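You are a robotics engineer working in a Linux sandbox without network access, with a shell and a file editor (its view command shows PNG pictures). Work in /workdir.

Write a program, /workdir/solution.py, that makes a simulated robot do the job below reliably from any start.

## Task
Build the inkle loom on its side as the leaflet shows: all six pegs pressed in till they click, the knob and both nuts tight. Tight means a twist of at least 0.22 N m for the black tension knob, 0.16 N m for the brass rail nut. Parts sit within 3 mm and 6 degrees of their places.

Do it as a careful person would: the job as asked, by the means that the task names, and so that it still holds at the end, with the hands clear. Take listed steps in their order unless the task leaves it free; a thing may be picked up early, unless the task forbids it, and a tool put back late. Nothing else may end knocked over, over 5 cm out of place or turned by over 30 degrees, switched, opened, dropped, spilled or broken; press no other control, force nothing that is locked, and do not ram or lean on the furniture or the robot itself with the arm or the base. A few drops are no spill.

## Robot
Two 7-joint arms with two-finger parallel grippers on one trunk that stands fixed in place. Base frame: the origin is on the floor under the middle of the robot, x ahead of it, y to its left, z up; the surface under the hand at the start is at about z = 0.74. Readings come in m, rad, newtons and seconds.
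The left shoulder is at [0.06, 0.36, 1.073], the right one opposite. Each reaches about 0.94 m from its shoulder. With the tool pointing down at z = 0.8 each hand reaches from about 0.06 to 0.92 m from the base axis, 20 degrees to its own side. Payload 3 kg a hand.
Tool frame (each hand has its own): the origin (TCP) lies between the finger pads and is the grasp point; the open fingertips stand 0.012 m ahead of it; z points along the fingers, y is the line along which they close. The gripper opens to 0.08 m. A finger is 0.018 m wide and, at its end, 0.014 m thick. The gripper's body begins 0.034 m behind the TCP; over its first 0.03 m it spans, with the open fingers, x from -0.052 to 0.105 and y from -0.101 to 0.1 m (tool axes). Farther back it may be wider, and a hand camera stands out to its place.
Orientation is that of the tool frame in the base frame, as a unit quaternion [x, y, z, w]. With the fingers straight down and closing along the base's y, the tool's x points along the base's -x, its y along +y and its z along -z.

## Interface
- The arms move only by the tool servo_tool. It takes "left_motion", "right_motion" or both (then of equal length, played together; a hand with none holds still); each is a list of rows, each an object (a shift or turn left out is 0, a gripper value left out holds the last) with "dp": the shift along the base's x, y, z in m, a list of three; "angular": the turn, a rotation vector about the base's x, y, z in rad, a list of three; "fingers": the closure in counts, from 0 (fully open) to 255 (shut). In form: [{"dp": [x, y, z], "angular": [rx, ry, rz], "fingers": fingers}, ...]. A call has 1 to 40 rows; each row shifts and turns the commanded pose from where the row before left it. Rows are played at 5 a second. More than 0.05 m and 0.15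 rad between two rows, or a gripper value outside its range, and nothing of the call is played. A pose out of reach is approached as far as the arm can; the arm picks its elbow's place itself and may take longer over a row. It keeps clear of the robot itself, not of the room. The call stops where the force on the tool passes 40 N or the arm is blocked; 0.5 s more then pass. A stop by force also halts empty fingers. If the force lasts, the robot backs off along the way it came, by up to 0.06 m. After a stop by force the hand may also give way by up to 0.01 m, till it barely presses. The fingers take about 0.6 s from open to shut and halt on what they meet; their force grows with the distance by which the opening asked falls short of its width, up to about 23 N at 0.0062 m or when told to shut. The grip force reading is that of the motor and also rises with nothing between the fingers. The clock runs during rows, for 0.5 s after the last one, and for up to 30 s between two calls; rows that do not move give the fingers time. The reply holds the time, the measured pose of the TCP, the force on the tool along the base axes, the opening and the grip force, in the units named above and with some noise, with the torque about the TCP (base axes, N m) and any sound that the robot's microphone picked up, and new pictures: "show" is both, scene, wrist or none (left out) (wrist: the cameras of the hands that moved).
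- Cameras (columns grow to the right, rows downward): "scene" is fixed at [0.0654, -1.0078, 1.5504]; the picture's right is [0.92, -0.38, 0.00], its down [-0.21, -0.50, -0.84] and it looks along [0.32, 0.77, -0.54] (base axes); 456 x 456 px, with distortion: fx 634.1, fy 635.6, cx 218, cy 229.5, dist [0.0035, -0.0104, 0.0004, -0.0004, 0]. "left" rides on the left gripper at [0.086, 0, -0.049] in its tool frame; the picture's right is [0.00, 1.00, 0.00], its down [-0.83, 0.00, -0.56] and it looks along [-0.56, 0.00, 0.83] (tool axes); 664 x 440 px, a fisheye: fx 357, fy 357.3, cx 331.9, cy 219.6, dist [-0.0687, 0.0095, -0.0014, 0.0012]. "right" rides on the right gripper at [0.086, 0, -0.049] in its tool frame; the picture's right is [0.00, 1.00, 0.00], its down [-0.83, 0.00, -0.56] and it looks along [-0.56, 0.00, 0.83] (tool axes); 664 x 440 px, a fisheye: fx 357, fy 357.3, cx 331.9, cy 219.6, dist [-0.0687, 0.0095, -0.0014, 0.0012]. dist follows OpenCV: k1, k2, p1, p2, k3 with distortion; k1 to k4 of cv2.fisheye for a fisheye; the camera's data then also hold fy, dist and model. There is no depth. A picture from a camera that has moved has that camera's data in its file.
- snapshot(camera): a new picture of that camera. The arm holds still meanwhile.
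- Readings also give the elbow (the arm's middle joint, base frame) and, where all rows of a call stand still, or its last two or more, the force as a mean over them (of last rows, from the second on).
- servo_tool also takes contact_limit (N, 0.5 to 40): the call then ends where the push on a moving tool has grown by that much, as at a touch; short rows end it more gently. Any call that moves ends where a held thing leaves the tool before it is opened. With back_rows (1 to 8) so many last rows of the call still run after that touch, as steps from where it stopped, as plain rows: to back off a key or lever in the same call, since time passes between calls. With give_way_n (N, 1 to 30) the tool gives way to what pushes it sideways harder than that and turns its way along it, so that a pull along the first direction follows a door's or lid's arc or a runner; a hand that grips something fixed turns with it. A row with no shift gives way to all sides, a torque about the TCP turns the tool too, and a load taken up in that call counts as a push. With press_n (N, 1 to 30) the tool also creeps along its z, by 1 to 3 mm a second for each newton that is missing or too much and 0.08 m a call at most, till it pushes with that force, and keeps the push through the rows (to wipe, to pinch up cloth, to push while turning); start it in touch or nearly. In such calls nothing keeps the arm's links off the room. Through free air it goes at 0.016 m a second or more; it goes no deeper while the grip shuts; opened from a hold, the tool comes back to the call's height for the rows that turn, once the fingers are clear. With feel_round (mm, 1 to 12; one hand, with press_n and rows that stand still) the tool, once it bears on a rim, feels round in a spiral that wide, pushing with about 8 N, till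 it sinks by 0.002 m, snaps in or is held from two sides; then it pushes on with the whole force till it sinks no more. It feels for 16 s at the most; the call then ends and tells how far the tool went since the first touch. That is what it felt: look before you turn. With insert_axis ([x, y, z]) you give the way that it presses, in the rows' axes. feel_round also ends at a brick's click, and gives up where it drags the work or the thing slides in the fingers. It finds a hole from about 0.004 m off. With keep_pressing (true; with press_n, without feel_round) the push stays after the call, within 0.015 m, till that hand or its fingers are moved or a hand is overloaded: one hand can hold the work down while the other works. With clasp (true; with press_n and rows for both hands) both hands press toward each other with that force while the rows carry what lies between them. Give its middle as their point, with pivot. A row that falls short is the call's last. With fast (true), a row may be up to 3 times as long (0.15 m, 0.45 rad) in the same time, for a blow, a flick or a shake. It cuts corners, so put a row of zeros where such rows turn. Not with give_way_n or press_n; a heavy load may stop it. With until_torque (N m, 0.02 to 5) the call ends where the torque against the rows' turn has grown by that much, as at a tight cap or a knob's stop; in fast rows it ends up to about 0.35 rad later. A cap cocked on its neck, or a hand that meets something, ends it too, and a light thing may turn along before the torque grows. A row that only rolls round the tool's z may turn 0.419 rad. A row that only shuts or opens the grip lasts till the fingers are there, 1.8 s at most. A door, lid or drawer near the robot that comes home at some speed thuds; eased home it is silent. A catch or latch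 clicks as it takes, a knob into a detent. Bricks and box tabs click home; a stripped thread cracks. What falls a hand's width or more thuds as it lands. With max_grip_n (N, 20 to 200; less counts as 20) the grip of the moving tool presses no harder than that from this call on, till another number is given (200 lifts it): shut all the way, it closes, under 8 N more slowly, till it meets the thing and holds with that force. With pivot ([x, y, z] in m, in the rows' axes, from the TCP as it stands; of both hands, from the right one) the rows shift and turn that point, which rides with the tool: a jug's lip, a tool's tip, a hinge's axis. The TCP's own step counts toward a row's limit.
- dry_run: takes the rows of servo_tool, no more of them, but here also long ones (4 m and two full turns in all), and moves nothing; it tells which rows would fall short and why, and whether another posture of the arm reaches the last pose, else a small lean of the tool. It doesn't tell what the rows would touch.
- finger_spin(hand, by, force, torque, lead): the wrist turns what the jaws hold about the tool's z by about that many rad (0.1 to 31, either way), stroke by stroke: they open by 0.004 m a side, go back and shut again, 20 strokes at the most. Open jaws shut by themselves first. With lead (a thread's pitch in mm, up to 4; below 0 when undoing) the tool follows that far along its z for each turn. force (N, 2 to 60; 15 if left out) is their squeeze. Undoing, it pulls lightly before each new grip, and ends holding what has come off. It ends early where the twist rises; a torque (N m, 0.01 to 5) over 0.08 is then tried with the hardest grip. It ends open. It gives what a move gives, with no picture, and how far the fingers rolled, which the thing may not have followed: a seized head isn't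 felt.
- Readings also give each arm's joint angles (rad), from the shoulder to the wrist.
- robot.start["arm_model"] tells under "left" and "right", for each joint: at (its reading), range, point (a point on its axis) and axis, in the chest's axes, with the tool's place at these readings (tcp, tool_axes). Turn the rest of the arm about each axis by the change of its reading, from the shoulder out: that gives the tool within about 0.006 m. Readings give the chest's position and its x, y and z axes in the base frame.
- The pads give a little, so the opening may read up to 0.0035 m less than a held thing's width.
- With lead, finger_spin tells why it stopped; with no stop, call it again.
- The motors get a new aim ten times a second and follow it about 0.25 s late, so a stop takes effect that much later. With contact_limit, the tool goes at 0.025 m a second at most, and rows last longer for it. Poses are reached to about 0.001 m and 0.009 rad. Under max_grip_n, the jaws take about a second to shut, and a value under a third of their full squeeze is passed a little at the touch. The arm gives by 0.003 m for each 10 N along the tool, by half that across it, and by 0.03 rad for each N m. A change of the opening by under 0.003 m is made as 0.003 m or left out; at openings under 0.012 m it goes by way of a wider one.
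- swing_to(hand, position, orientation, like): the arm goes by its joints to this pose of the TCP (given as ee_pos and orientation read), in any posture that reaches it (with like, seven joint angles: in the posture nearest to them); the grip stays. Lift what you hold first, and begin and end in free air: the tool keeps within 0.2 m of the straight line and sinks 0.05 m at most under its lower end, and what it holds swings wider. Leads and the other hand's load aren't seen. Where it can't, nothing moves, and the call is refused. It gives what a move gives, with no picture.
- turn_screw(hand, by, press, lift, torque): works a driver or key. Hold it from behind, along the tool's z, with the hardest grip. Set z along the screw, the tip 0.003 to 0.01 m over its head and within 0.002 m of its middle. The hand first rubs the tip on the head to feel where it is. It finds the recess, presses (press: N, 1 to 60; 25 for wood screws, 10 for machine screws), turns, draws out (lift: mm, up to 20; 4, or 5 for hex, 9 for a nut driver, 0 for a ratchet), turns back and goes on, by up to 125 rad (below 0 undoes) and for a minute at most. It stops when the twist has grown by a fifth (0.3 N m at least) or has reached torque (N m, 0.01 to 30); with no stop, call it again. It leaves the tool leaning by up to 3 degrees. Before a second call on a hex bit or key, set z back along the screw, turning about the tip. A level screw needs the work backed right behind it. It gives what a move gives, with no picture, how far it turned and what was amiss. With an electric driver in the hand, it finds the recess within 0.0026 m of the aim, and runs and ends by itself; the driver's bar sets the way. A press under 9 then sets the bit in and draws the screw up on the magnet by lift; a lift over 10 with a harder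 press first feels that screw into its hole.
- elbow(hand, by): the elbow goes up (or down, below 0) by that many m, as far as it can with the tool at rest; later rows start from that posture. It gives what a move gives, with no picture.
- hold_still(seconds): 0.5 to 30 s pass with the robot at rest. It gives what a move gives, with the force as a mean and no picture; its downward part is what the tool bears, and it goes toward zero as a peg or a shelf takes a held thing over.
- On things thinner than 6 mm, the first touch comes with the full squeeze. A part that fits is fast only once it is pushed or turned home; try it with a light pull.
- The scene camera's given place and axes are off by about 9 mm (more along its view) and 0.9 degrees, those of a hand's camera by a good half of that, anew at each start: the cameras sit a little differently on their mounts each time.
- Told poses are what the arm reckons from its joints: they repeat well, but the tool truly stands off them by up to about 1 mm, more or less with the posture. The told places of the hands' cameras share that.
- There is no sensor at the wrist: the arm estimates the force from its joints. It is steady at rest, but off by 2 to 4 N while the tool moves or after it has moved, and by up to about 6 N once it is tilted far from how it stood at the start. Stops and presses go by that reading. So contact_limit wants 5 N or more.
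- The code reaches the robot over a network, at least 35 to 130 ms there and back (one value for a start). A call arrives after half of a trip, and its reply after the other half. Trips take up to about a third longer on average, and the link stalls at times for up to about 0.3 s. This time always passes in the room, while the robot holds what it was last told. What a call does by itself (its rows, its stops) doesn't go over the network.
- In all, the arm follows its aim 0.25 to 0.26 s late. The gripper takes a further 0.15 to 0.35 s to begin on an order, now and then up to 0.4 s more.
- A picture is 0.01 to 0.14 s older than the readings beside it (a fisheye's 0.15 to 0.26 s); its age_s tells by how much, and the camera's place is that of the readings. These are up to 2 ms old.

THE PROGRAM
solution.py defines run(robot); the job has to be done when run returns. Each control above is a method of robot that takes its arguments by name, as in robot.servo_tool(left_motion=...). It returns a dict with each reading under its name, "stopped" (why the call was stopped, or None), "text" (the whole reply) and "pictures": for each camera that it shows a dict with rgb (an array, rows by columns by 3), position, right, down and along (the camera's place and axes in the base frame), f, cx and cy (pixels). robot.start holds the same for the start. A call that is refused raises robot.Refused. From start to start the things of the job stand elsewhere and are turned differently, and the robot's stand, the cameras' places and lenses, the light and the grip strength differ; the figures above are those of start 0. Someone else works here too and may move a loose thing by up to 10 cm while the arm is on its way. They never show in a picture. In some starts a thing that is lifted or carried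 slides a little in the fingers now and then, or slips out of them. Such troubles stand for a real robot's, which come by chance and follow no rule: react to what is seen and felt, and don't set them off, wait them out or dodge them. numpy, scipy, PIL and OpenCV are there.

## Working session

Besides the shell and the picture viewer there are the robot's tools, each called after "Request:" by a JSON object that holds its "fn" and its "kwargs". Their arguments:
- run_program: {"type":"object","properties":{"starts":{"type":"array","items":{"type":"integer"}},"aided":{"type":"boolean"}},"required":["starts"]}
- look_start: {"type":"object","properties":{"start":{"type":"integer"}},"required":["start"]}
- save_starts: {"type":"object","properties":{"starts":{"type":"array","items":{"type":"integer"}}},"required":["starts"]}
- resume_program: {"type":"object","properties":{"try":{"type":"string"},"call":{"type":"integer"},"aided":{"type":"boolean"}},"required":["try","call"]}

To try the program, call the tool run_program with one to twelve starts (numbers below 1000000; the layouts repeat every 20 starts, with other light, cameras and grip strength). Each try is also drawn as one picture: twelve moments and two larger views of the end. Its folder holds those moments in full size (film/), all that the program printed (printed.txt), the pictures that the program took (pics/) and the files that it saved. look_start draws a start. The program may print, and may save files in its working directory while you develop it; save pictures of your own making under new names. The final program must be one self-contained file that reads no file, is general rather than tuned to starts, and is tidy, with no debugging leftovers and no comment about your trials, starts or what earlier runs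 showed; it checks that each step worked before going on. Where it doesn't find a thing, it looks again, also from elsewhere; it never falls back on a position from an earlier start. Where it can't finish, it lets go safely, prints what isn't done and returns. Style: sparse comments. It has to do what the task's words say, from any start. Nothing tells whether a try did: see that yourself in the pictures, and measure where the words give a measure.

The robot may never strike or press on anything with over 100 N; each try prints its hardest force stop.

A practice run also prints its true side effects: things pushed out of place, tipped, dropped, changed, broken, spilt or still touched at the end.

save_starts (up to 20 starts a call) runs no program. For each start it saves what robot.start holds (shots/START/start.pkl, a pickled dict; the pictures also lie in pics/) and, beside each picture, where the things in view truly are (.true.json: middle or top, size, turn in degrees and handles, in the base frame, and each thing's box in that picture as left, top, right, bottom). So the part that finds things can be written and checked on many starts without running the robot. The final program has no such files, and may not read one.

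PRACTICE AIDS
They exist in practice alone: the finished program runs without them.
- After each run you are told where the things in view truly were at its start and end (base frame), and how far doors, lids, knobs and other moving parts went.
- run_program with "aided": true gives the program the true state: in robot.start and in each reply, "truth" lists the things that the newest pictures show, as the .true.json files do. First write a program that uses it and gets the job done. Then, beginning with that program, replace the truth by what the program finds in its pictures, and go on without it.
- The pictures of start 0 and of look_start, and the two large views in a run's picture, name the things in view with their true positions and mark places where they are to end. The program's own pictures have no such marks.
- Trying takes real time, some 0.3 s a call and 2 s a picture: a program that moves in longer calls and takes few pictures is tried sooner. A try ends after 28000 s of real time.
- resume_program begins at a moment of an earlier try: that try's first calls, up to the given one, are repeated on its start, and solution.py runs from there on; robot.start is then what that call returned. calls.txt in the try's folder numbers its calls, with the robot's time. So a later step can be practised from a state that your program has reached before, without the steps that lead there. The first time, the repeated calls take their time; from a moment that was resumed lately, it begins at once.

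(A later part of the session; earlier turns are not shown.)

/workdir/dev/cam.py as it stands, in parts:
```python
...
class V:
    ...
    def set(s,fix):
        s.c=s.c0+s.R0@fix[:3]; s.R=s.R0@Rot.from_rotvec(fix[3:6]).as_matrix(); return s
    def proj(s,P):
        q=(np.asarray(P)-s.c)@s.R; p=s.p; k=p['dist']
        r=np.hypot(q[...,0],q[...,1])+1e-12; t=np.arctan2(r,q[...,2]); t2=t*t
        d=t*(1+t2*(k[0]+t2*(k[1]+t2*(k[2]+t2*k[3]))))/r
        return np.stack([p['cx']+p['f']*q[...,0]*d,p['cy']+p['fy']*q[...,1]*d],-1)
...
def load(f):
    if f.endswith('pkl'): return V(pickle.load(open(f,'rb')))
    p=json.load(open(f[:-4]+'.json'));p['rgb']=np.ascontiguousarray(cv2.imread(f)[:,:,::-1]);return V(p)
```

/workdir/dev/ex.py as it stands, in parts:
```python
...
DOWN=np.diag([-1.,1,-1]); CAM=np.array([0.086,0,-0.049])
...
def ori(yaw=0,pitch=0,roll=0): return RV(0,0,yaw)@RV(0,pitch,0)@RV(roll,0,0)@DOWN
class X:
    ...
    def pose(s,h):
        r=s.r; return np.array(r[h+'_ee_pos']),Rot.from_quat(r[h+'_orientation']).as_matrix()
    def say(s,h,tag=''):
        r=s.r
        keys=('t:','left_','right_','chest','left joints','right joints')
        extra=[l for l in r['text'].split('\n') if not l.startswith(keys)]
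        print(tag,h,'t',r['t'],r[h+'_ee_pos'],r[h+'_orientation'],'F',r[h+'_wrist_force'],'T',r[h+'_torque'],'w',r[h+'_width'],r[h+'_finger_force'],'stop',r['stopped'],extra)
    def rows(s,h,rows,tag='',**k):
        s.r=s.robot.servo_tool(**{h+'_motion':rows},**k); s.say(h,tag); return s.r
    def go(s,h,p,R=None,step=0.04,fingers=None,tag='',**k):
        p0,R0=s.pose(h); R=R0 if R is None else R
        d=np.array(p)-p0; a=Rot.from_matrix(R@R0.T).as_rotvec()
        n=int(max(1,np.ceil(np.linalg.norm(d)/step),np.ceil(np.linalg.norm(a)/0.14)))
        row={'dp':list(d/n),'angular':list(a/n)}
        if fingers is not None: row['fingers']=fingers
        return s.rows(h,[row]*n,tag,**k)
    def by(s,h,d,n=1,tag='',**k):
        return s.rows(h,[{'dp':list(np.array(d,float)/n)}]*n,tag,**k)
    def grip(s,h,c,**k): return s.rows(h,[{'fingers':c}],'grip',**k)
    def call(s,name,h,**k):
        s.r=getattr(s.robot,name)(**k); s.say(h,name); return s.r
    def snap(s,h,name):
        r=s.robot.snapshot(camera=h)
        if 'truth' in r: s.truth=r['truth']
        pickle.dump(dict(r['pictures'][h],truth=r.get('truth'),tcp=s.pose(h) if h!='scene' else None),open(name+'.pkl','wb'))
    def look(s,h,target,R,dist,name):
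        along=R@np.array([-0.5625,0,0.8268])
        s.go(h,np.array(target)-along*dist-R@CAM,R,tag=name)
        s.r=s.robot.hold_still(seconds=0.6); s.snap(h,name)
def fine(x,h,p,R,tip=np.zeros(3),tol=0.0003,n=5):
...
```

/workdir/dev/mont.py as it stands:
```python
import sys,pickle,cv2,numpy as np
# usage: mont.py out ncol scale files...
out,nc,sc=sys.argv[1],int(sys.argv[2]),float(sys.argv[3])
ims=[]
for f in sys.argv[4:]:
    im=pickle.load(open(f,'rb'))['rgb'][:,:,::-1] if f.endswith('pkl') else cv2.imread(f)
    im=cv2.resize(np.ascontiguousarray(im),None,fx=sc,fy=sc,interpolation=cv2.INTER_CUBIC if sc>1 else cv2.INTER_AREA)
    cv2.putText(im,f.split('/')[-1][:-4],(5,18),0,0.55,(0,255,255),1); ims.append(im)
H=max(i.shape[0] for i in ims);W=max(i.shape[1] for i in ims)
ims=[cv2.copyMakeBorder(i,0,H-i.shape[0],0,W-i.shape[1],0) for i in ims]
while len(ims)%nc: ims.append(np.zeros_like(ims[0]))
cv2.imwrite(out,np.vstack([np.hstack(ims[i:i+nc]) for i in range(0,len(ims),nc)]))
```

```bash
cd /workdir; sed -E 's/ T \[[^]]*\]//; s/ left t [0-9.]+//; s/\] \[[^]]*\] F/] F/; s/stop None//; s/\[\]//' runs/008_start0/printed.txt | grep -v ' 0\.9[67][0-9]*\] F' | cut -c1-300
```

```text
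 right t 1.6 [0.4491, -0.4002, 1.0499] F [-0.3, 0.7, -0.9] w 0.0799 0.0  
--- peg 0
 [0.4826, 0.2262, 0.87] F [0.5, 0.6, 0.1] w 0.0459 0.2  
 [0.483, 0.226, 0.8409] F [0.8, 1.7, 0.6] w 0.0459 0.0  
fine4 [0.4831, 0.2266, 0.8412] F [0.1, 1.6, 0.4] w 0.0459 0.1  
grip [0.484, 0.226, 0.8411] F [-0.2, 2.2, 0.2] w 0.0181 22.8  
 [0.4831, 0.2266, 0.861] F [-0.8, 1.8, -1.2] w 0.0181 22.8  
 [0.4687, -0.0359, 0.8701] F [1.4, -0.6, -1.5] w 0.0181 23.1  
 [0.4696, -0.0363, 0.8569] F [0.9, 1.2, 0.1] w 0.0181 23.2  
fine0 [0.4696, -0.0363, 0.8569] F [0.9, 1.2, 0.1] w 0.0181 23.2  
hold_still [0.4696, -0.0364, 0.8569] F [0.9, 0.9, -0.3] w 0.0181 22.8  
 [0.4697, -0.0364, 0.8569] F [0.4, 1.6, 3.9] w 0.0181 23.0  
 [0.4705, -0.0366, 0.8572] F [0.5, 1.9, 7.3] w 0.0181 22.7  
 [0.4696, -0.0362, 0.854] F [1.0, 0.2, 4.2] w 0.0181 22.9  
 [0.47, -0.0364, 0.8519] F [0.2, 0.0, 4.8] w 0.0181 22.9  
 [0.4699, -0.0364, 0.8515] F [-0.1, -0.1, 6.8] w 0.0181 23.0  
 [0.4703, -0.0368, 0.8504] F [0.0, 0.1, 10.1] w 0.0181 22.7  
 [0.4709, -0.0372, 0.8497] F [-0.1, -0.3, 11.7] w 0.0181 23.1  
 [0.4709, -0.0371, 0.8467] F [0.2, -0.6, 9.0] w 0.0181 22.9  ['heard: snap']
 [0.4708, -0.0371, 0.8463] F [-0.1, 0.3, 12.6] w 0.0181 22.6  
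 [0.4709, -0.0375, 0.8462] F [-1.1, 0.9, 17.1] w 0.0181 23.0  
grip [0.4707, -0.0373, 0.8463] F [0.1, -1.1, -0.9] w 0.0451 0.0  
 [0.4678, -0.0343, 0.8607] F [1.2, -0.4, -1.8] w 0.0451 0.1  
grip [0.4677, -0.0343, 0.8609] F [1.0, -0.4, -1.5] w 0.0 17.5  
 [0.4689, -0.0361, 0.8656] F [1.5, 1.2, -2.2] w 0.0 17.7  
 [0.4688, -0.0359, 0.8642] F [1.1, 1.2, -1.9] w 0.0 17.4  
 [0.4687, -0.036, 0.8615] F [1.8, 1.4, -1.6] w 0.0 17.1  
 [0.4687, -0.0359, 0.8608] F [1.0, 1.9, 1.4] w 0.0 17.5  
 [0.4689, -0.0361, 0.8608] F [0.0, 2.3, 4.8] w 0.0 17.3  
 [0.4697, -0.0368, 0.8607] F [-0.1, 3.0, 8.8] w 0.0 17.7  
 [0.47, -0.0366, 0.8607] F [-0.3, 2.7, 12.4] w 0.0 17.7  
 [0.4703, -0.0372, 0.8608] F [-0.7, 3.9, 16.8] w 0.0 17.5  
 [0.4703, -0.0372, 0.8608] F [-1.2, 3.4, 20.5] w 0.0 17.9  
 [0.4706, -0.0374, 0.8607] F [-2.0, 4.8, 24.9] w 0.0 17.1  
 [0.4711, -0.0379, 0.8608] F [-1.9, 4.9, 28.8] w 0.0 17.4  
 [0.4712, -0.0382, 0.8607] F [-1.8, 5.1, 32.9] w 0.0 17.7  
 [0.4669, -0.0326, 0.9528] F [2.1, -0.9, -3.2] w 0.0 17.7  
--- peg 1
 [0.4833, 0.2817, 0.8697] F [0.4, -1.7, -0.4] w 0.0456 0.1  
 [0.4833, 0.2815, 0.8416] F [2.1, -0.1, 0.8] w 0.0456 0.0  
fine4 [0.4832, 0.2816, 0.8408] F [2.4, -0.9, 0.9] w 0.0456 0.0  
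grip [0.4833, 0.2817, 0.8408] F [2.3, -1.1, 1.4] w 0.0181 23.2  
 [0.4827, 0.282, 0.8603] F [0.8, -1.3, -0.4] w 0.0181 23.4  
 [0.5313, -0.0347, 0.8697] F [2.2, 0.7, -1.0] w 0.0181 22.6  
 [0.5327, -0.0346, 0.8577] F [0.3, 0.7, -1.5] w 0.0181 22.7  
fine4 [0.5329, -0.0344, 0.8563] F [0.6, 0.2, -1.3] w 0.0181 23.0  
hold_still [0.5328, -0.0343, 0.8563] F [0.8, 0.2, -1.5] w 0.0181 23.1  
 [0.5329, -0.0344, 0.8548] F [1.1, 0.3, -1.4] w 0.0181 23.2  
 [0.5327, -0.0344, 0.8527] F [0.7, 0.5, -0.4] w 0.0181 22.6  
 [0.5329, -0.0344, 0.8514] F [0.6, 0.1, 1.2] w 0.0181 22.6  
 [0.5329, -0.0346, 0.8502] F [0.2, 1.3, 2.8] w 0.0181 22.8  
 [0.5328, -0.0348, 0.8478] F [-0.2, 1.0, 3.3] w 0.0181 23.2  
 [0.5329, -0.0349, 0.8473] F [-0.9, 1.7, 5.4] w 0.0181 22.9  
 [0.5331, -0.0351, 0.8468] F [0.0, 1.9, 6.8] w 0.0181 23.3  
 [0.5332, -0.0351, 0.846] F [-0.3, 1.8, 10.1] w 0.0181 22.8  
 [0.5335, -0.0355, 0.8454] F [-0.8, 1.4, 12.5] w 0.0181 22.8  
 [0.5335, -0.0357, 0.8421] F [0.8, 1.1, 8.8] w 0.0181 22.9  ['heard: snap']
 [0.5337, -0.0357, 0.8417] F [0.6, 2.0, 12.6] w 0.0181 23.0  
grip [0.5333, -0.0358, 0.8417] F [0.0, 0.2, -1.1] w 0.0451 0.1  
 [0.5313, -0.0327, 0.8626] F [1.4, 0.9, -3.5] w 0.0451 0.0  
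grip [0.5314, -0.0328, 0.8629] F [1.0, 0.7, -3.3] w 0.0 18.3  
 [0.5318, -0.0341, 0.866] F [0.5, 1.0, -4.0] w 0.0 18.1  
 [0.5319, -0.0342, 0.8635] F [1.3, 0.5, -3.4] w 0.0 18.6  
 [0.532, -0.0342, 0.8614] F [0.8, 0.6, -2.7] w 0.0 17.9  
 [0.532, -0.0344, 0.8608] F [-0.1, 0.8, 0.3] w 0.0 18.0  
 [0.5322, -0.0346, 0.8608] F [-0.8, 1.6, 4.1] w 0.0 18.2  
 [0.5328, -0.0347, 0.8606] F [-1.4, 2.1, 8.1] w 0.0 18.2  
 [0.5328, -0.035, 0.8606] F [-1.4, 2.4, 11.8] w 0.0 17.6  
 [0.5333, -0.0351, 0.8606] F [-2.1, 2.1, 15.3] w 0.0 17.9  
 [0.5329, -0.0358, 0.8606] F [-2.2, 3.0, 19.3] w 0.0 18.6  
 [0.5332, -0.0357, 0.8606] F [-2.7, 2.8, 22.7] w 0.0 18.2  
 [0.5344, -0.0365, 0.8606] F [-3.5, 3.6, 26.3] w 0.0 18.6  
 [0.5344, -0.0367, 0.8606] F [-3.7, 3.8, 29.8] w 0.0 17.5  
 [0.5347, -0.0371, 0.8607] F [-4.1, 3.9, 33.5] w 0.0 17.6  
 [0.529, -0.0314, 0.9502] F [1.9, 2.5, -0.7] w 0.0 18.2  
--- peg 2
 [0.5438, 0.2267, 0.8704] F [1.3, 1.0, -1.9] w 0.0451 0.1  
 [0.5421, 0.226, 0.8406] F [1.8, 0.6, -1.2] w 0.0451 0.2  
fine2 [0.5431, 0.2266, 0.8415] F [1.2, 0.3, -2.0] w 0.0451 0.2  
grip [0.5427, 0.2269, 0.8412] F [1.2, 0.8, -1.3] w 0.0181 22.7  
 [0.5428, 0.227, 0.861] F [-0.7, 0.0, -1.3] w 0.0181 22.8  
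 [0.6134, -0.0335, 0.8708] F [2.2, 1.2, 0.5] w 0.0181 23.1  
 [0.6139, -0.0325, 0.8563] F [1.8, 2.3, 0.7] w 0.0181 23.3  
fine0 [0.6139, -0.0325, 0.8563] F [1.8, 2.3, 0.7] w 0.0181 23.3  
hold_still [0.6139, -0.0325, 0.8565] F [1.4, 2.4, 0.8] w 0.0181 22.7  
 [0.6138, -0.0324, 0.8551] F [1.8, 1.7, 0.6] w 0.0181 22.3  
 [0.6136, -0.0327, 0.8532] F [1.5, 0.9, 1.3] w 0.0181 22.5  
 [0.6138, -0.033, 0.8519] F [1.1, 0.6, 2.4] w 0.0181 23.2  
 [0.614, -0.0335, 0.8506] F [0.5, 1.7, 4.4] w 0.0181 22.9  
 [0.6142, -0.0331, 0.8487] F [1.0, 1.5, 3.4] w 0.0181 23.2  
 [0.6144, -0.0334, 0.8481] F [0.3, 1.8, 5.7] w 0.0181 23.2  
 [0.6141, -0.0331, 0.8473] F [0.9, 1.8, 7.9] w 0.0181 23.0  
 [0.6142, -0.0332, 0.8467] F [0.7, 1.6, 9.9] w 0.0181 23.3  
 [0.6153, -0.0333, 0.846] F [0.5, 1.2, 12.6] w 0.0181 22.9  
 [0.6151, -0.0335, 0.8426] F [2.2, 1.9, 8.5] w 0.0181 22.6  ['heard: snap']
 [0.6151, -0.0336, 0.8423] F [1.4, 2.6, 11.2] w 0.0181 23.1  
grip [0.615, -0.0335, 0.8422] F [1.7, 2.4, -0.7] w 0.0451 0.2  
 [0.6125, -0.0323, 0.8623] F [0.4, 1.7, -1.5] w 0.0451 0.1  
grip [0.6127, -0.0321, 0.8626] F [0.7, 1.9, -1.2] w 0.0 18.2  
 [0.6143, -0.0326, 0.8656] F [0.8, 1.8, -1.4] w 0.0 18.3  
press [0.6167, -0.0354, 0.8607] F [-4.3, 4.1, 31.2] w 0.0 18.5  
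 [0.6114, -0.0298, 0.9497] F [1.9, 0.5, -2.3] w 0.0 17.6  
--- peg 3
 [0.5423, 0.2804, 0.8693] F [-0.1, 1.3, -0.2] w 0.0451 0.1  
 [0.5434, 0.282, 0.8412] F [0.7, 0.3, -0.4] w 0.0451 0.0  
fine4 [0.5434, 0.2821, 0.8407] F [0.8, 0.9, -1.3] w 0.0451 0.1  
grip [0.5435, 0.2822, 0.8417] F [0.9, 0.6, -1.2] w 0.0181 23.6  
 [0.5431, 0.2821, 0.8611] F [0.2, -1.1, -2.4] w 0.0181 22.7  
 [0.613, 0.0683, 0.8714] F [1.0, -0.3, -1.5] w 0.0181 23.2  
 [0.6127, 0.0683, 0.8564] F [0.5, 0.4, 0.3] w 0.0181 23.2  
fine4 [0.6151, 0.0698, 0.8585] F [0.6, -1.0, -1.3] w 0.0181 22.9  
hold_still [0.6151, 0.0698, 0.8583] F [0.8, -0.7, -1.1] w 0.0181 22.9  
feel [0.6162, 0.069, 0.852] F [0.1, -0.3, 6.3] w 0.0181 22.9  ['the left tool went since the first touch: [0.0007, -0.0001, -0.0025]']
grip [0.616, 0.0691, 0.8519] F [1.7, 0.5, -2.2] w 0.0459 0.1  
 [0.6131, 0.0692, 0.8663] F [1.2, 0.4, -2.6] w 0.0459 0.1  
grip [0.6127, 0.0692, 0.8662] F [0.4, 1.0, -1.1] w 0.0173 22.8  
 [0.6136, 0.0684, 0.8664] F [0.2, 0.4, -1.5] w 0.0173 23.5  
press [0.6153, 0.0677, 0.8384] F [-1.6, 1.8, 0.6] w 0.0181 22.4 stop stopped in row 10 (left hand): the force on the tool passed its limit at 40 N (the readings are from after the stop); the commanded pose is now the measured one ['heard: snap', 'stops so far: 1, the hardest at 40 N', 'stopped in ro
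 [0.6145, 0.0683, 0.941] F [0.3, 1.8, -3.4] w 0.0 18.0 stop stopped in row 4 (left hand): the held thing left the tool; the commanded pose is now the measured one ['stops so far: 1, the hardest at 40 N', 'stopped in row 4 (left hand): the held thing left the tool; the commanded pose is now the measu
--- peg 4
 [0.6028, 0.2263, 0.8699] F [-0.9, 0.4, -1.8] w 0.0459 0.0  ['stops so far: 1, the hardest at 40 N']
 [0.603, 0.2263, 0.8412] F [0.4, -0.7, -0.7] w 0.0459 0.1  ['stops so far: 1, the hardest at 40 N']
fine0 [0.603, 0.2263, 0.8412] F [0.4, -0.7, -0.7] w 0.0459 0.1  ['stops so far: 1, the hardest at 40 N']
grip [0.6029, 0.2262, 0.8413] F [0.4, -0.6, -1.0] w 0.0181 22.9  ['stops so far: 1, the hardest at 40 N']
 [0.6029, 0.2268, 0.8609] F [0.4, -0.5, -2.6] w 0.0181 23.1  ['stops so far: 1, the hardest at 40 N']
 [0.5296, 0.1299, 0.8707] F [-0.9, -0.4, -1.6] w 0.0181 23.0  ['stops so far: 1, the hardest at 40 N']
 [0.5307, 0.1302, 0.8561] F [0.9, -0.1, -0.4] w 0.0181 22.8  ['stops so far: 1, the hardest at 40 N']
fine4 [0.5311, 0.1304, 0.8578] F [0.7, -1.1, -1.4] w 0.0181 23.1  ['stops so far: 1, the hardest at 40 N']
hold_still [0.531, 0.1303, 0.8578] F [0.6, -1.3, -1.3] w 0.0181 23.0  ['stops so far: 1, the hardest at 40 N']
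press [0.5324, 0.1296, 0.8528] F [1.2, -0.7, 16.2] w 0.0184 23.2  ['stops so far: 1, the hardest at 40 N']
grip [0.5322, 0.1295, 0.8527] F [0.3, -1.8, -0.7] w 0.0454 0.1  ['stops so far: 1, the hardest at 40 N']
 [0.5287, 0.1304, 0.8615] F [-0.1, -1.2, -2.2] w 0.0454 0.1  ['stops so far: 1, the hardest at 40 N']
grip [0.5288, 0.1306, 0.8619] F [-0.1, -1.3, -1.9] w 0.0178 22.9  ['stops so far: 1, the hardest at 40 N']
 [0.5302, 0.1298, 0.866] F [-0.6, -0.6, -2.0] w 0.0178 23.1  ['stops so far: 1, the hardest at 40 N']
press [0.533, 0.1284, 0.8409] F [0.6, 1.8, 19.7] w 0.0189 23.4  ['stops so far: 1, the hardest at 40 N']
--- peg 5
 [0.6026, 0.2812, 0.8705] F [0.3, 0.5, -2.3] w 0.0454 0.2  ['stops so far: 1, the hardest at 40 N']
 [0.6032, 0.2818, 0.8405] F [0.6, 2.1, -1.8] w 0.0454 0.0  ['stops so far: 1, the hardest at 40 N']
fine4 [0.6034, 0.2819, 0.8415] F [0.5, 0.8, -2.4] w 0.0454 0.0  ['stops so far: 1, the hardest at 40 N']
grip [0.6034, 0.2819, 0.8415] F [0.6, 0.8, -2.4] w 0.0181 23.1  ['stops so far: 1, the hardest at 40 N']
 [0.6023, 0.2815, 0.8613] F [1.5, 0.6, -2.1] w 0.0181 23.0  ['stops so far: 1, the hardest at 40 N']
 [0.4674, 0.1296, 0.8702] F [0.8, 1.4, -1.4] w 0.0181 23.1  ['stops so far: 1, the hardest at 40 N']
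 [0.4677, 0.1288, 0.8563] F [2.6, 0.7, -2.2] w 0.0181 22.8  ['stops so far: 1, the hardest at 40 N']
fine2 [0.4679, 0.1289, 0.8577] F [2.3, 0.1, -3.2] w 0.0181 23.2  ['stops so far: 1, the hardest at 40 N']
hold_still [0.4679, 0.1289, 0.8577] F [2.6, 0.0, -3.1] w 0.0181 22.4  ['stops so far: 1, the hardest at 40 N']
 [0.4683, 0.129, 0.8539] F [0.4, 1.3, -2.6] w 0.0181 23.2 stop stopped in row 3 (left hand): the force on the tool changed by as much as was asked; the commanded pose now lies on the row's line, as far along as the tool got ['stops so far: 1, the hardest at 40 N', "stopped in row 3 (left hand): the 
grip [0.4683, 0.129, 0.8538] F [0.5, 1.1, -2.5] w 0.0451 0.0  ['stops so far: 1, the hardest at 40 N']
 [0.4674, 0.1301, 0.8698] F [0.7, 1.2, -1.2] w 0.0451 0.1  ['stops so far: 1, the hardest at 40 N']
grip [0.4677, 0.1292, 0.8729] F [1.2, 0.8, 5.1] w 0.0 18.2  ['stops so far: 1, the hardest at 40 N']
 [0.4692, 0.1286, 0.8729] F [1.0, 1.3, 18.0] w 0.0 18.4  ['stops so far: 1, the hardest at 40 N']
press [0.4711, 0.1278, 0.8728] F [0.5, 0.6, 29.9] w 0.0 17.9  ['stops so far: 1, the hardest at 40 N']
 [0.4634, 0.1314, 0.9553] F [1.3, 0.5, -3.0] w 0.0 18.2  ['stops so far: 1, the hardest at 40 N']
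```

```bash
cd /workdir; python3 - <<'E'
s=open('dev/ex.py').read()
s=s.replace("keys=('t:',","keys=('stops so far','stopped in','t:',")
s=s.replace("print(tag,h,'t',r['t'],r[h+'_ee_pos'],r[h+'_orientation'],'F',r[h+'_wrist_force'],'T',r[h+'_torque'],'w',r[h+'_width'],r[h+'_finger_force'],'stop',r['stopped'],extra)",
"if tag is not None: print(tag,h[0],r['t'],r[h+'_ee_pos'],'yaw%.2f'%(np.arctan2(*(-s.pose(h)[1][1::-1,0]))),'F',r[h+'_wrist_force'],'Tz',r[h+'_torque'][2],'w',r[h+'_width'],r[h+'_finger_force'],r['stopped'] or '',extra or '')")
s=s.replace("fingers=None,tag='',**k):\n        p0","fingers=None,tag=None,**k):\n        p0")
open('dev/ex.py','w').write(s)
E
cat > solution.py <<'E'
import sys; sys.path.insert(0,'/workdir/dev')
from ex import *
def run(robot):
    x=X(robot); h='right'
    x.go('left',[0.45,0.3,1.05],DOWN)
    B=np.array([0.5019,-0.1243])
    def pick(p,z,R=DOWN,op=60):
        x.go(h,[*x.pose(h)[0][:2],0.98]); x.go(h,[*p,0.98],R,fingers=op); x.go(h,[*p,z+0.03],R); x.go(h,[*p,z],R,step=0.01); fine(x,h,[*p,z],R)
        x.grip(h,255); p0,R0=x.pose(h); x.by(h,[0,0,0.02],3); x.go(h,[*p,0.98],R)
        return R0.T@(np.array([*p,z])-p0)
    def side(name):
        x.go(h,[0.5,-0.12,1.0],DOWN); x.call('hold_still',h,seconds=0.5); x.snap(h,name+'_own')
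        x.look('left',[0.5,-0.12,1.0],ori(-1.3,-0.7),0.22,name+'_side')
    def over(t,z,off,R=DOWN):
        x.go(h,[*t,0.98],R); x.go(h,[*t,z+0.015],R); x.go(h,[*t,z],R,step=0.01); fine(x,h,np.array([*t,z])-R@off,R,off)
    print('washer')
    off=pick([0.4732,-0.2929],0.765); side('washer')
    over(B,0.867,off); x.call('hold_still',h,seconds=0.5); x.snap(h,'w0')
    for k in range(5): x.by(h,[0,0,-0.002])
    x.by(h,[0,0,-0.031],6,contact_limit=6)
    x.snap(h,'w1')
    x.grip(h,110); x.by(h,[0,0,0.06],3); x.call('hold_still',h,seconds=0.5); x.snap(h,'w2')
    print('sleeve')
    off=pick([0.6192,-0.2558],0.815); side('sleeve')
    over(B,0.923,off); x.call('hold_still',h,seconds=0.5); x.snap(h,'s0')
    for k in range(5): x.by(h,[0,0,-0.002])
    x.by(h,[0,0,-0.08],10,contact_limit=8)
    x.grip(h,110); x.by(h,[0,0,0.06],3); x.call('hold_still',h,seconds=0.5); x.snap(h,'s1')
    print('knob')
    off=pick([0.4802,-0.3777],0.7635); side('knob')
    over(B,0.873,off); x.call('hold_still',h,seconds=0.5); x.snap(h,'k0')
    for k in range(10):
        r=x.by(h,[0,0,-0.0015])
        if r['right_wrist_force'][2]>5: break
    x.snap(h,'k1')
    for k in range(6):
        x.call('finger_spin',h,hand=h,by=6.28,lead=1.25,torque=0.25)
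    x.snap(h,'k2')
    x.by(h,[0,0,0.06],3); x.call('hold_still',h,seconds=0.5); x.snap(h,'k3')
E
```

```text
(no output)
```

Request:
{"fn": "run_program", "kwargs": {"starts": [0], "aided": true}}

```text
start 0: the program ran to its end; ended at 273 s after 120 calls; force stops 2, the hardest at 45 N; side effects: none; picture: runs/009_start0/film.png
truly, at the start (base frame, m): loom frame middle [0.542, 0.001, 0.812], turned 90.0 degrees; steel loom washer middle [0.473, -0.293, 0.758], turned -90.0 degrees; dark tension sleeve middle [0.619, -0.256, 0.785], turned 100.0 degrees; dark side rail middle [0.403, -0.043, 0.763], turned -90.0 degrees; warp peg middle [0.483, 0.282, 0.801], turned -90.0 degrees; warp peg middle [0.483, 0.227, 0.801], turned -90.0 degrees; warp peg middle [0.543, 0.282, 0.801], turned -90.0 degrees; warp peg middle [0.543, 0.227, 0.801], turned -90.0 degrees; warp peg middle [0.603, 0.282, 0.801], turned -90.0 degrees; warp peg middle [0.603, 0.227, 0.801], turned -90.0 degrees; black tension knob middle [0.48, -0.378, 0.758], turned -90.0 degrees; brass rail nut middle [0.549, -0.395, 0.758], turned -108.0 degrees; brass rail nut middle [0.657, -0.328, 0.758], turned -97.0 degrees; warp peg holder middle [0.543, 0.254, 0.759], turned -90.0 degrees; loom leaflet middle [0.863, 0.049, 0.873], turned -86.0 degrees; green project board middle [0.533, -0.043, 0.748], turned -90.0 degrees
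truly, at the end (base frame, m): loom frame middle [0.541, 0.002, 0.812], turned 91.0 degrees; steel loom washer middle [0.503, -0.123, 0.77], turned -89.0 degrees; dark tension sleeve middle [0.491, -0.239, 0.764], turned -22.0 degrees; dark side rail middle [0.403, -0.043, 0.763], turned -90.0 degrees; warp peg middle [0.483, 0.282, 0.801], turned -90.0 degrees; warp peg middle [0.483, 0.227, 0.801], turned -90.0 degrees; warp peg middle [0.543, 0.282, 0.801], turned -90.0 degrees; warp peg middle [0.543, 0.227, 0.801], turned -90.0 degrees; warp peg middle [0.603, 0.282, 0.801], turned -90.0 degrees; black tension knob middle [0.515, -0.16, 0.777], turned 179.0 degrees; brass rail nut middle [0.549, -0.395, 0.758], turned -108.0 degrees; brass rail nut middle [0.657, -0.328, 0.758], turned -97.0 degrees; green project board middle [0.533, -0.043, 0.748], turned -90.0 degrees; loom leaflet middle [0.863, 0.049, 0.873], turned -86.0 degrees; warp peg holder middle [0.543, 0.254, 0.759], turned -90.0 degrees
nded pose now lies on the row's line, as far along as the tool got 
grip r 72.8 [0.5048, -0.124, 0.9182] yaw-0.00 F [0.0, 0.6, -0.8] Tz -0.02 w 0.0451 0.0  
 r 74.0 [0.5048, -0.1246, 0.9776] yaw-0.00 F [-0.4, 0.3, -2.2] Tz -0.05 w 0.0451 0.0  
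hold_still r 75.0 [0.5046, -0.1245, 0.978] yaw-0.00 F [-1.4, 0.0, -1.5] Tz -0.08 w 0.0451 0.0  
knob
fine4 r 85.9 [0.4798, -0.3772, 0.7634] yaw-0.01 F [-0.7, -0.6, 0.6] Tz 0.09 w 0.0613 0.0  
grip r 87.6 [0.4806, -0.3776, 0.7634] yaw-0.01 F [-0.9, 0.1, 0.3] Tz 0.14 w 0.0373 22.6  
 r 88.8 [0.4801, -0.3771, 0.783] yaw-0.01 F [0.2, 0.2, 0.4] Tz -0.17 w 0.0373 22.9  
hold_still r 94.1 [0.5002, -0.1215, 1.0002] yaw0.00 F [0.3, 2.1, 0.0] Tz -0.01 w 0.0373 22.5  
knob_side l 95.0 [0.4696, -0.0095, 1.0772] yaw-1.30 F [1.2, 2.9, -1.9] Tz -0.11 w 0.0799 0.1  
fine3 r 102.5 [0.5025, -0.1243, 0.8729] yaw-0.00 F [0.6, 0.2, 1.5] Tz 0.02 w 0.0373 23.0  
hold_still r 103.6 [0.5025, -0.1243, 0.8729] yaw-0.00 F [0.7, 0.2, 1.5] Tz 0.02 w 0.0373 22.9  
 r 104.4 [0.5025, -0.1242, 0.8715] yaw-0.00 F [1.5, 0.2, 0.6] Tz 0.05 w 0.0373 23.3  
 r 105.2 [0.5027, -0.1244, 0.8699] yaw-0.00 F [0.2, 0.7, 1.5] Tz 0.08 w 0.0373 22.9  
 r 106.0 [0.5029, -0.1241, 0.8685] yaw-0.00 F [1.0, 1.1, 2.6] Tz 0.11 w 0.0373 23.0  
 r 106.7 [0.5029, -0.1241, 0.8685] yaw-0.00 F [0.8, 0.9, 4.7] Tz 0.11 w 0.0373 22.7  
 r 107.5 [0.5031, -0.124, 0.8684] yaw-0.00 F [-0.5, 0.1, 9.3] Tz 0.11 w 0.0373 22.9  
finger_spin r 128.7 [0.5033, -0.1242, 0.8657] yaw2.10 F [0.2, -0.1, -0.2] Tz 0.03 w 0.0073 20.1 the grip shut on nothing ['heard: thud', 'fingers rolled: 1.047', 'strokes: 1', 'stopped: the grip shut on nothing']
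finger_spin r 149.7 [0.5034, -0.1227, 0.865] yaw-1.05 F [0.1, 0.1, -0.1] Tz 0.0 w 0.014 0.0  ['fingers rolled: 6.283', 'strokes: 3']
finger_spin r 176.9 [0.5039, -0.1234, 0.8639] yaw-1.04 F [-0.7, -0.1, -0.4] Tz -0.12 w 0.0143 0.0  ['fingers rolled: 6.283', 'strokes: 3']
finger_spin r 204.4 [0.5031, -0.1233, 0.8635] yaw-1.05 F [-0.6, -0.9, 0.5] Tz 0.08 w 0.0143 0.0  ['fingers rolled: 6.283', 'strokes: 3']
finger_spin r 244.7 [0.5032, -0.1231, 0.862] yaw-0.88 F [-0.6, 0.3, -0.5] Tz -0.13 w 0.0143 0.1  ['fingers rolled: 6.283', 'strokes: 5']
finger_spin r 271.0 [0.5027, -0.1237, 0.8607] yaw-0.88 F [0.8, 0.4, 0.4] Tz -0.02 w 0.0143 0.1  ['fingers rolled: 6.283', 'strokes: 3']
 r 272.2 [0.5025, -0.1236, 0.9202] yaw-0.88 F [-1.0, -2.3, -0.6] Tz -0.14 w 0.0143 0.0  
hold_still r 273.3 [0.5022, -0.1232, 0.9208] yaw-0.88 F [-1.3, -1.7, 0.3] Tz -0.14 w 0.0143 0.0
```

```bash
cd /workdir; head -n -8 runs/009_start0/printed.txt | cut -c1-300; python3 dev/mont.py dev/a.png 4 0.72 runs/009_start0/{washer_own,washer_side,w1,w2,sleeve_own,sleeve_side,s0,s1,knob_own,knob_side,k1,k3}.pkl
```

```text
washer
fine4 r 11.4 [0.4732, -0.2933, 0.7652] yaw-0.00 F [-1.1, -0.4, -0.2] Tz 0.13 w 0.061 0.1  
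grip r 12.6 [0.4731, -0.2933, 0.7651] yaw-0.00 F [-1.1, -0.4, -0.4] Tz 0.14 w 0.0313 22.8  
 r 13.7 [0.4734, -0.2927, 0.7854] yaw-0.00 F [0.2, -1.4, -1.5] Tz -0.01 w 0.0313 23.0  
hold_still r 17.9 [0.5006, -0.1197, 1.0005] yaw-0.00 F [0.9, 0.1, 0.9] Tz 0.08 w 0.0311 22.7  
washer_side l 20.8 [0.4699, -0.0101, 1.0773] yaw-1.30 F [0.1, 3.6, -2.3] Tz 0.05 w 0.0799 0.0  
fine4 r 28.8 [0.5024, -0.1256, 0.8663] yaw-0.00 F [-1.3, 0.6, -1.5] Tz 0.05 w 0.0311 22.9  
hold_still r 29.8 [0.5024, -0.1256, 0.8663] yaw-0.00 F [-1.4, 0.7, -1.5] Tz 0.05 w 0.0311 22.3  
 r 30.7 [0.5024, -0.1255, 0.8642] yaw-0.00 F [-1.5, 0.3, -1.3] Tz 0.12 w 0.0311 22.5  
 r 31.5 [0.5021, -0.1251, 0.8627] yaw-0.00 F [-1.8, 1.4, -1.4] Tz 0.09 w 0.0311 22.9  
 r 32.2 [0.5019, -0.1251, 0.8604] yaw-0.00 F [-1.4, 1.2, -2.3] Tz 0.17 w 0.0311 22.9  
 r 33.0 [0.502, -0.1251, 0.8583] yaw-0.00 F [-0.8, 0.0, -1.1] Tz 0.23 w 0.0311 23.4  
 r 33.8 [0.5022, -0.1253, 0.8568] yaw-0.00 F [-1.4, 0.3, -0.6] Tz 0.23 w 0.0311 23.2  
 r 35.6 [0.5024, -0.1248, 0.8259] yaw-0.00 F [0.2, 1.1, -1.0] Tz 0.17 w 0.0311 22.7  
grip r 36.6 [0.5024, -0.1249, 0.8255] yaw-0.00 F [-0.4, 0.6, 0.2] Tz 0.13 w 0.0459 0.1  
 r 37.8 [0.5019, -0.1255, 0.8853] yaw-0.00 F [0.5, -0.3, -0.9] Tz -0.03 w 0.0459 0.1  
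hold_still r 38.9 [0.5023, -0.1251, 0.8854] yaw-0.00 F [-0.1, -1.3, -1.4] Tz -0.01 w 0.0459 0.0  
sleeve
fine4 r 50.0 [0.6208, -0.2561, 0.8157] yaw0.00 F [-1.0, 0.3, 0.6] Tz 0.1 w 0.061 0.1  
grip r 51.8 [0.6205, -0.2561, 0.8156] yaw0.00 F [-1.3, 0.5, 0.5] Tz 0.11 w 0.027 23.2  
 r 53.0 [0.6199, -0.2564, 0.8355] yaw0.00 F [-1.1, 0.4, -0.7] Tz -0.19 w 0.027 22.9  
hold_still r 57.0 [0.5002, -0.1207, 1.0] yaw-0.00 F [-0.3, 0.6, -1.4] Tz 0.05 w 0.027 23.0  
sleeve_side l 57.9 [0.4695, -0.0095, 1.0772] yaw-1.30 F [0.2, 1.6, -1.0] Tz -0.01 w 0.0799 0.0  
fine4 r 65.7 [0.5035, -0.1247, 0.9245] yaw-0.00 F [-0.6, -0.2, 15.7] Tz -0.03 w 0.027 23.4  
hold_still r 66.7 [0.5035, -0.1247, 0.9245] yaw-0.00 F [-0.7, -0.4, 16.0] Tz -0.04 w 0.027 23.2  
 r 67.6 [0.5036, -0.1244, 0.9241] yaw-0.00 F [-0.6, -1.7, 18.3] Tz -0.01 w 0.027 22.7  
 r 68.3 [0.5038, -0.1252, 0.9237] yaw-0.00 F [-0.6, -2.3, 21.8] Tz -0.04 w 0.027 22.9  
 r 69.1 [0.5044, -0.1243, 0.9201] yaw-0.00 F [1.1, -1.1, 19.2] Tz 0.14 w 0.0273 23.2  
 r 69.9 [0.5041, -0.1245, 0.9188] yaw-0.00 F [0.1, -2.0, 20.8] Tz 0.17 w 0.0273 23.3  
 r 70.6 [0.5044, -0.1245, 0.9186] yaw-0.00 F [-1.0, -2.3, 25.1] Tz 0.19 w 0.027 23.0  
 r 71.6 [0.5049, -0.1239, 0.9186] yaw-0.00 F [0.1, 0.6, 1.9] Tz -0.02 w 0.0273 23.2 stopped in row 2 (right hand): the force on the tool changed by as much as was asked; the commanded pose now lies on the row's line, as far along as the tool got 
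grip r 72.8 [0.5048, -0.124, 0.9182] yaw-0.00 F [0.0, 0.6, -0.8] Tz -0.02 w 0.0451 0.0  
 r 74.0 [0.5048, -0.1246, 0.9776] yaw-0.00 F [-0.4, 0.3, -2.2] Tz -0.05 w 0.0451 0.0  
hold_still r 75.0 [0.5046, -0.1245, 0.978] yaw-0.00 F [-1.4, 0.0, -1.5] Tz -0.08 w 0.0451 0.0  
knob
fine4 r 85.9 [0.4798, -0.3772, 0.7634] yaw-0.01 F [-0.7, -0.6, 0.6] Tz 0.09 w 0.0613 0.0  
grip r 87.6 [0.4806, -0.3776, 0.7634] yaw-0.01 F [-0.9, 0.1, 0.3] Tz 0.14 w 0.0373 22.6  
 r 88.8 [0.4801, -0.3771, 0.783] yaw-0.01 F [0.2, 0.2, 0.4] Tz -0.17 w 0.0373 22.9  
hold_still r 94.1 [0.5002, -0.1215, 1.0002] yaw0.00 F [0.3, 2.1, 0.0] Tz -0.01 w 0.0373 22.5  
knob_side l 95.0 [0.4696, -0.0095, 1.0772] yaw-1.30 F [1.2, 2.9, -1.9] Tz -0.11 w 0.0799 0.1  
fine3 r 102.5 [0.5025, -0.1243, 0.8729] yaw-0.00 F [0.6, 0.2, 1.5] Tz 0.02 w 0.0373 23.0  
hold_still r 103.6 [0.5025, -0.1243, 0.8729] yaw-0.00 F [0.7, 0.2, 1.5] Tz 0.02 w 0.0373 22.9  
 r 104.4 [0.5025, -0.1242, 0.8715] yaw-0.00 F [1.5, 0.2, 0.6] Tz 0.05 w 0.0373 23.3  
 r 105.2 [0.5027, -0.1244, 0.8699] yaw-0.00 F [0.2, 0.7, 1.5] Tz 0.08 w 0.0373 22.9  
 r 106.0 [0.5029, -0.1241, 0.8685] yaw-0.00 F [1.0, 1.1, 2.6] Tz 0.11 w 0.0373 23.0  
 r 106.7 [0.5029, -0.1241, 0.8685] yaw-0.00 F [0.8, 0.9, 4.7] Tz 0.11 w 0.0373 22.7  
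 r 107.5 [0.5031, -0.124, 0.8684] yaw-0.00 F [-0.5, 0.1, 9.3] Tz 0.11 w 0.0373 22.9  
```

View /workdir/dev/a.png

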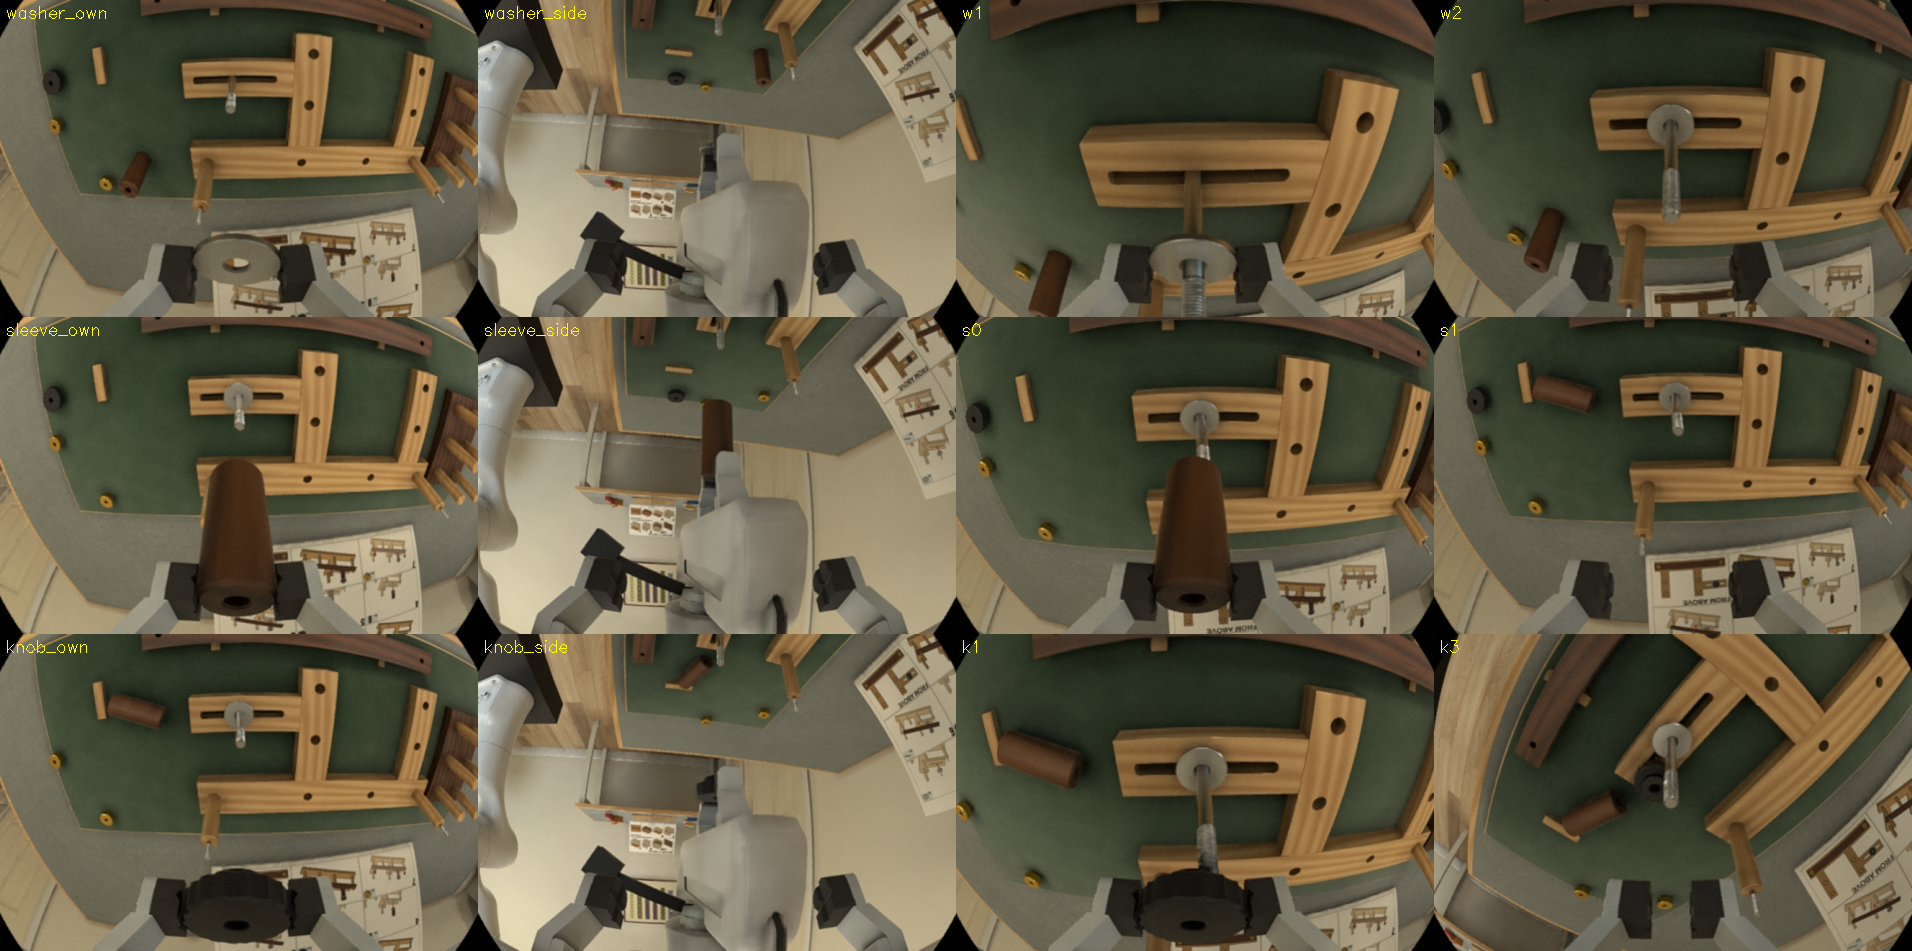

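```bash
cd /workdir; cat >> dev/cam.py <<'E'
def zoom(v,c,half,sc=4):
    x0,y0=int(c[0]-half[0]),int(c[1]-half[1])
    im=cv2.warpAffine(np.ascontiguousarray(v.rgb[:,:,::-1]),np.array([[sc,0,-x0*sc],[0,sc,-y0*sc]],float),(int(2*half[0]*sc),int(2*half[1]*sc)),flags=cv2.INTER_CUBIC)
    im=(255*(im/255.)**0.7).astype(np.uint8)
    def draw(P,col=(0,255,0)):
        for u in (v.proj(P).reshape(-1,2)-[x0,y0])*sc: cv2.circle(im,(int(u[0]*16),int(u[1]*16)),16,col,-1,cv2.LINE_AA,4)
    return im,draw
def ring(c,r,R=np.eye(3),n=36):
    a=np.arange(n)*2*np.pi/n; return np.array(c)+np.c_[np.cos(a),np.sin(a),0*a]@R.T*r
E
cat > dev/t.py <<'E'
import sys; sys.path.insert(0,'dev')
from cam import *
fix=np.load('dev/fix0right.npy')
ims=[]
for n,c in (('w2',(330,220)),('w0',(330,320)),('sleeve_own',(330,320)),('s0',(330,290)),('k0',(330,320))):
    v=load(f'runs/009_start0/{n}.pkl').set(fix); p,R=v.p['tcp']
    im,d=zoom(v,c,(60,130),3.3)
    for z in (0.772,0.826,0.855): d(ring([0.5019,-0.1243,z],0.004,n=16))
    if n[0]=='s':
        for z in (-0.0044,0.0656): d(ring(p+R@[0.0013,0,z],0.014,R),(0,0,255))
    if n[0]=='k': d(ring(p+R@[0.000,0,-0.0036],0.0185,R),(0,0,255))
    if n=='w0': d(ring(p+R@[0.000,0,0.0051],0.016,R),(0,0,255))
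    ims.append(im)
cv2.imwrite('dev/a.png',np.hstack(ims))
E
python3 dev/t.py; grep -n "stop" runs/009_start0/calls.txt | head
```

```text
(no output)
```

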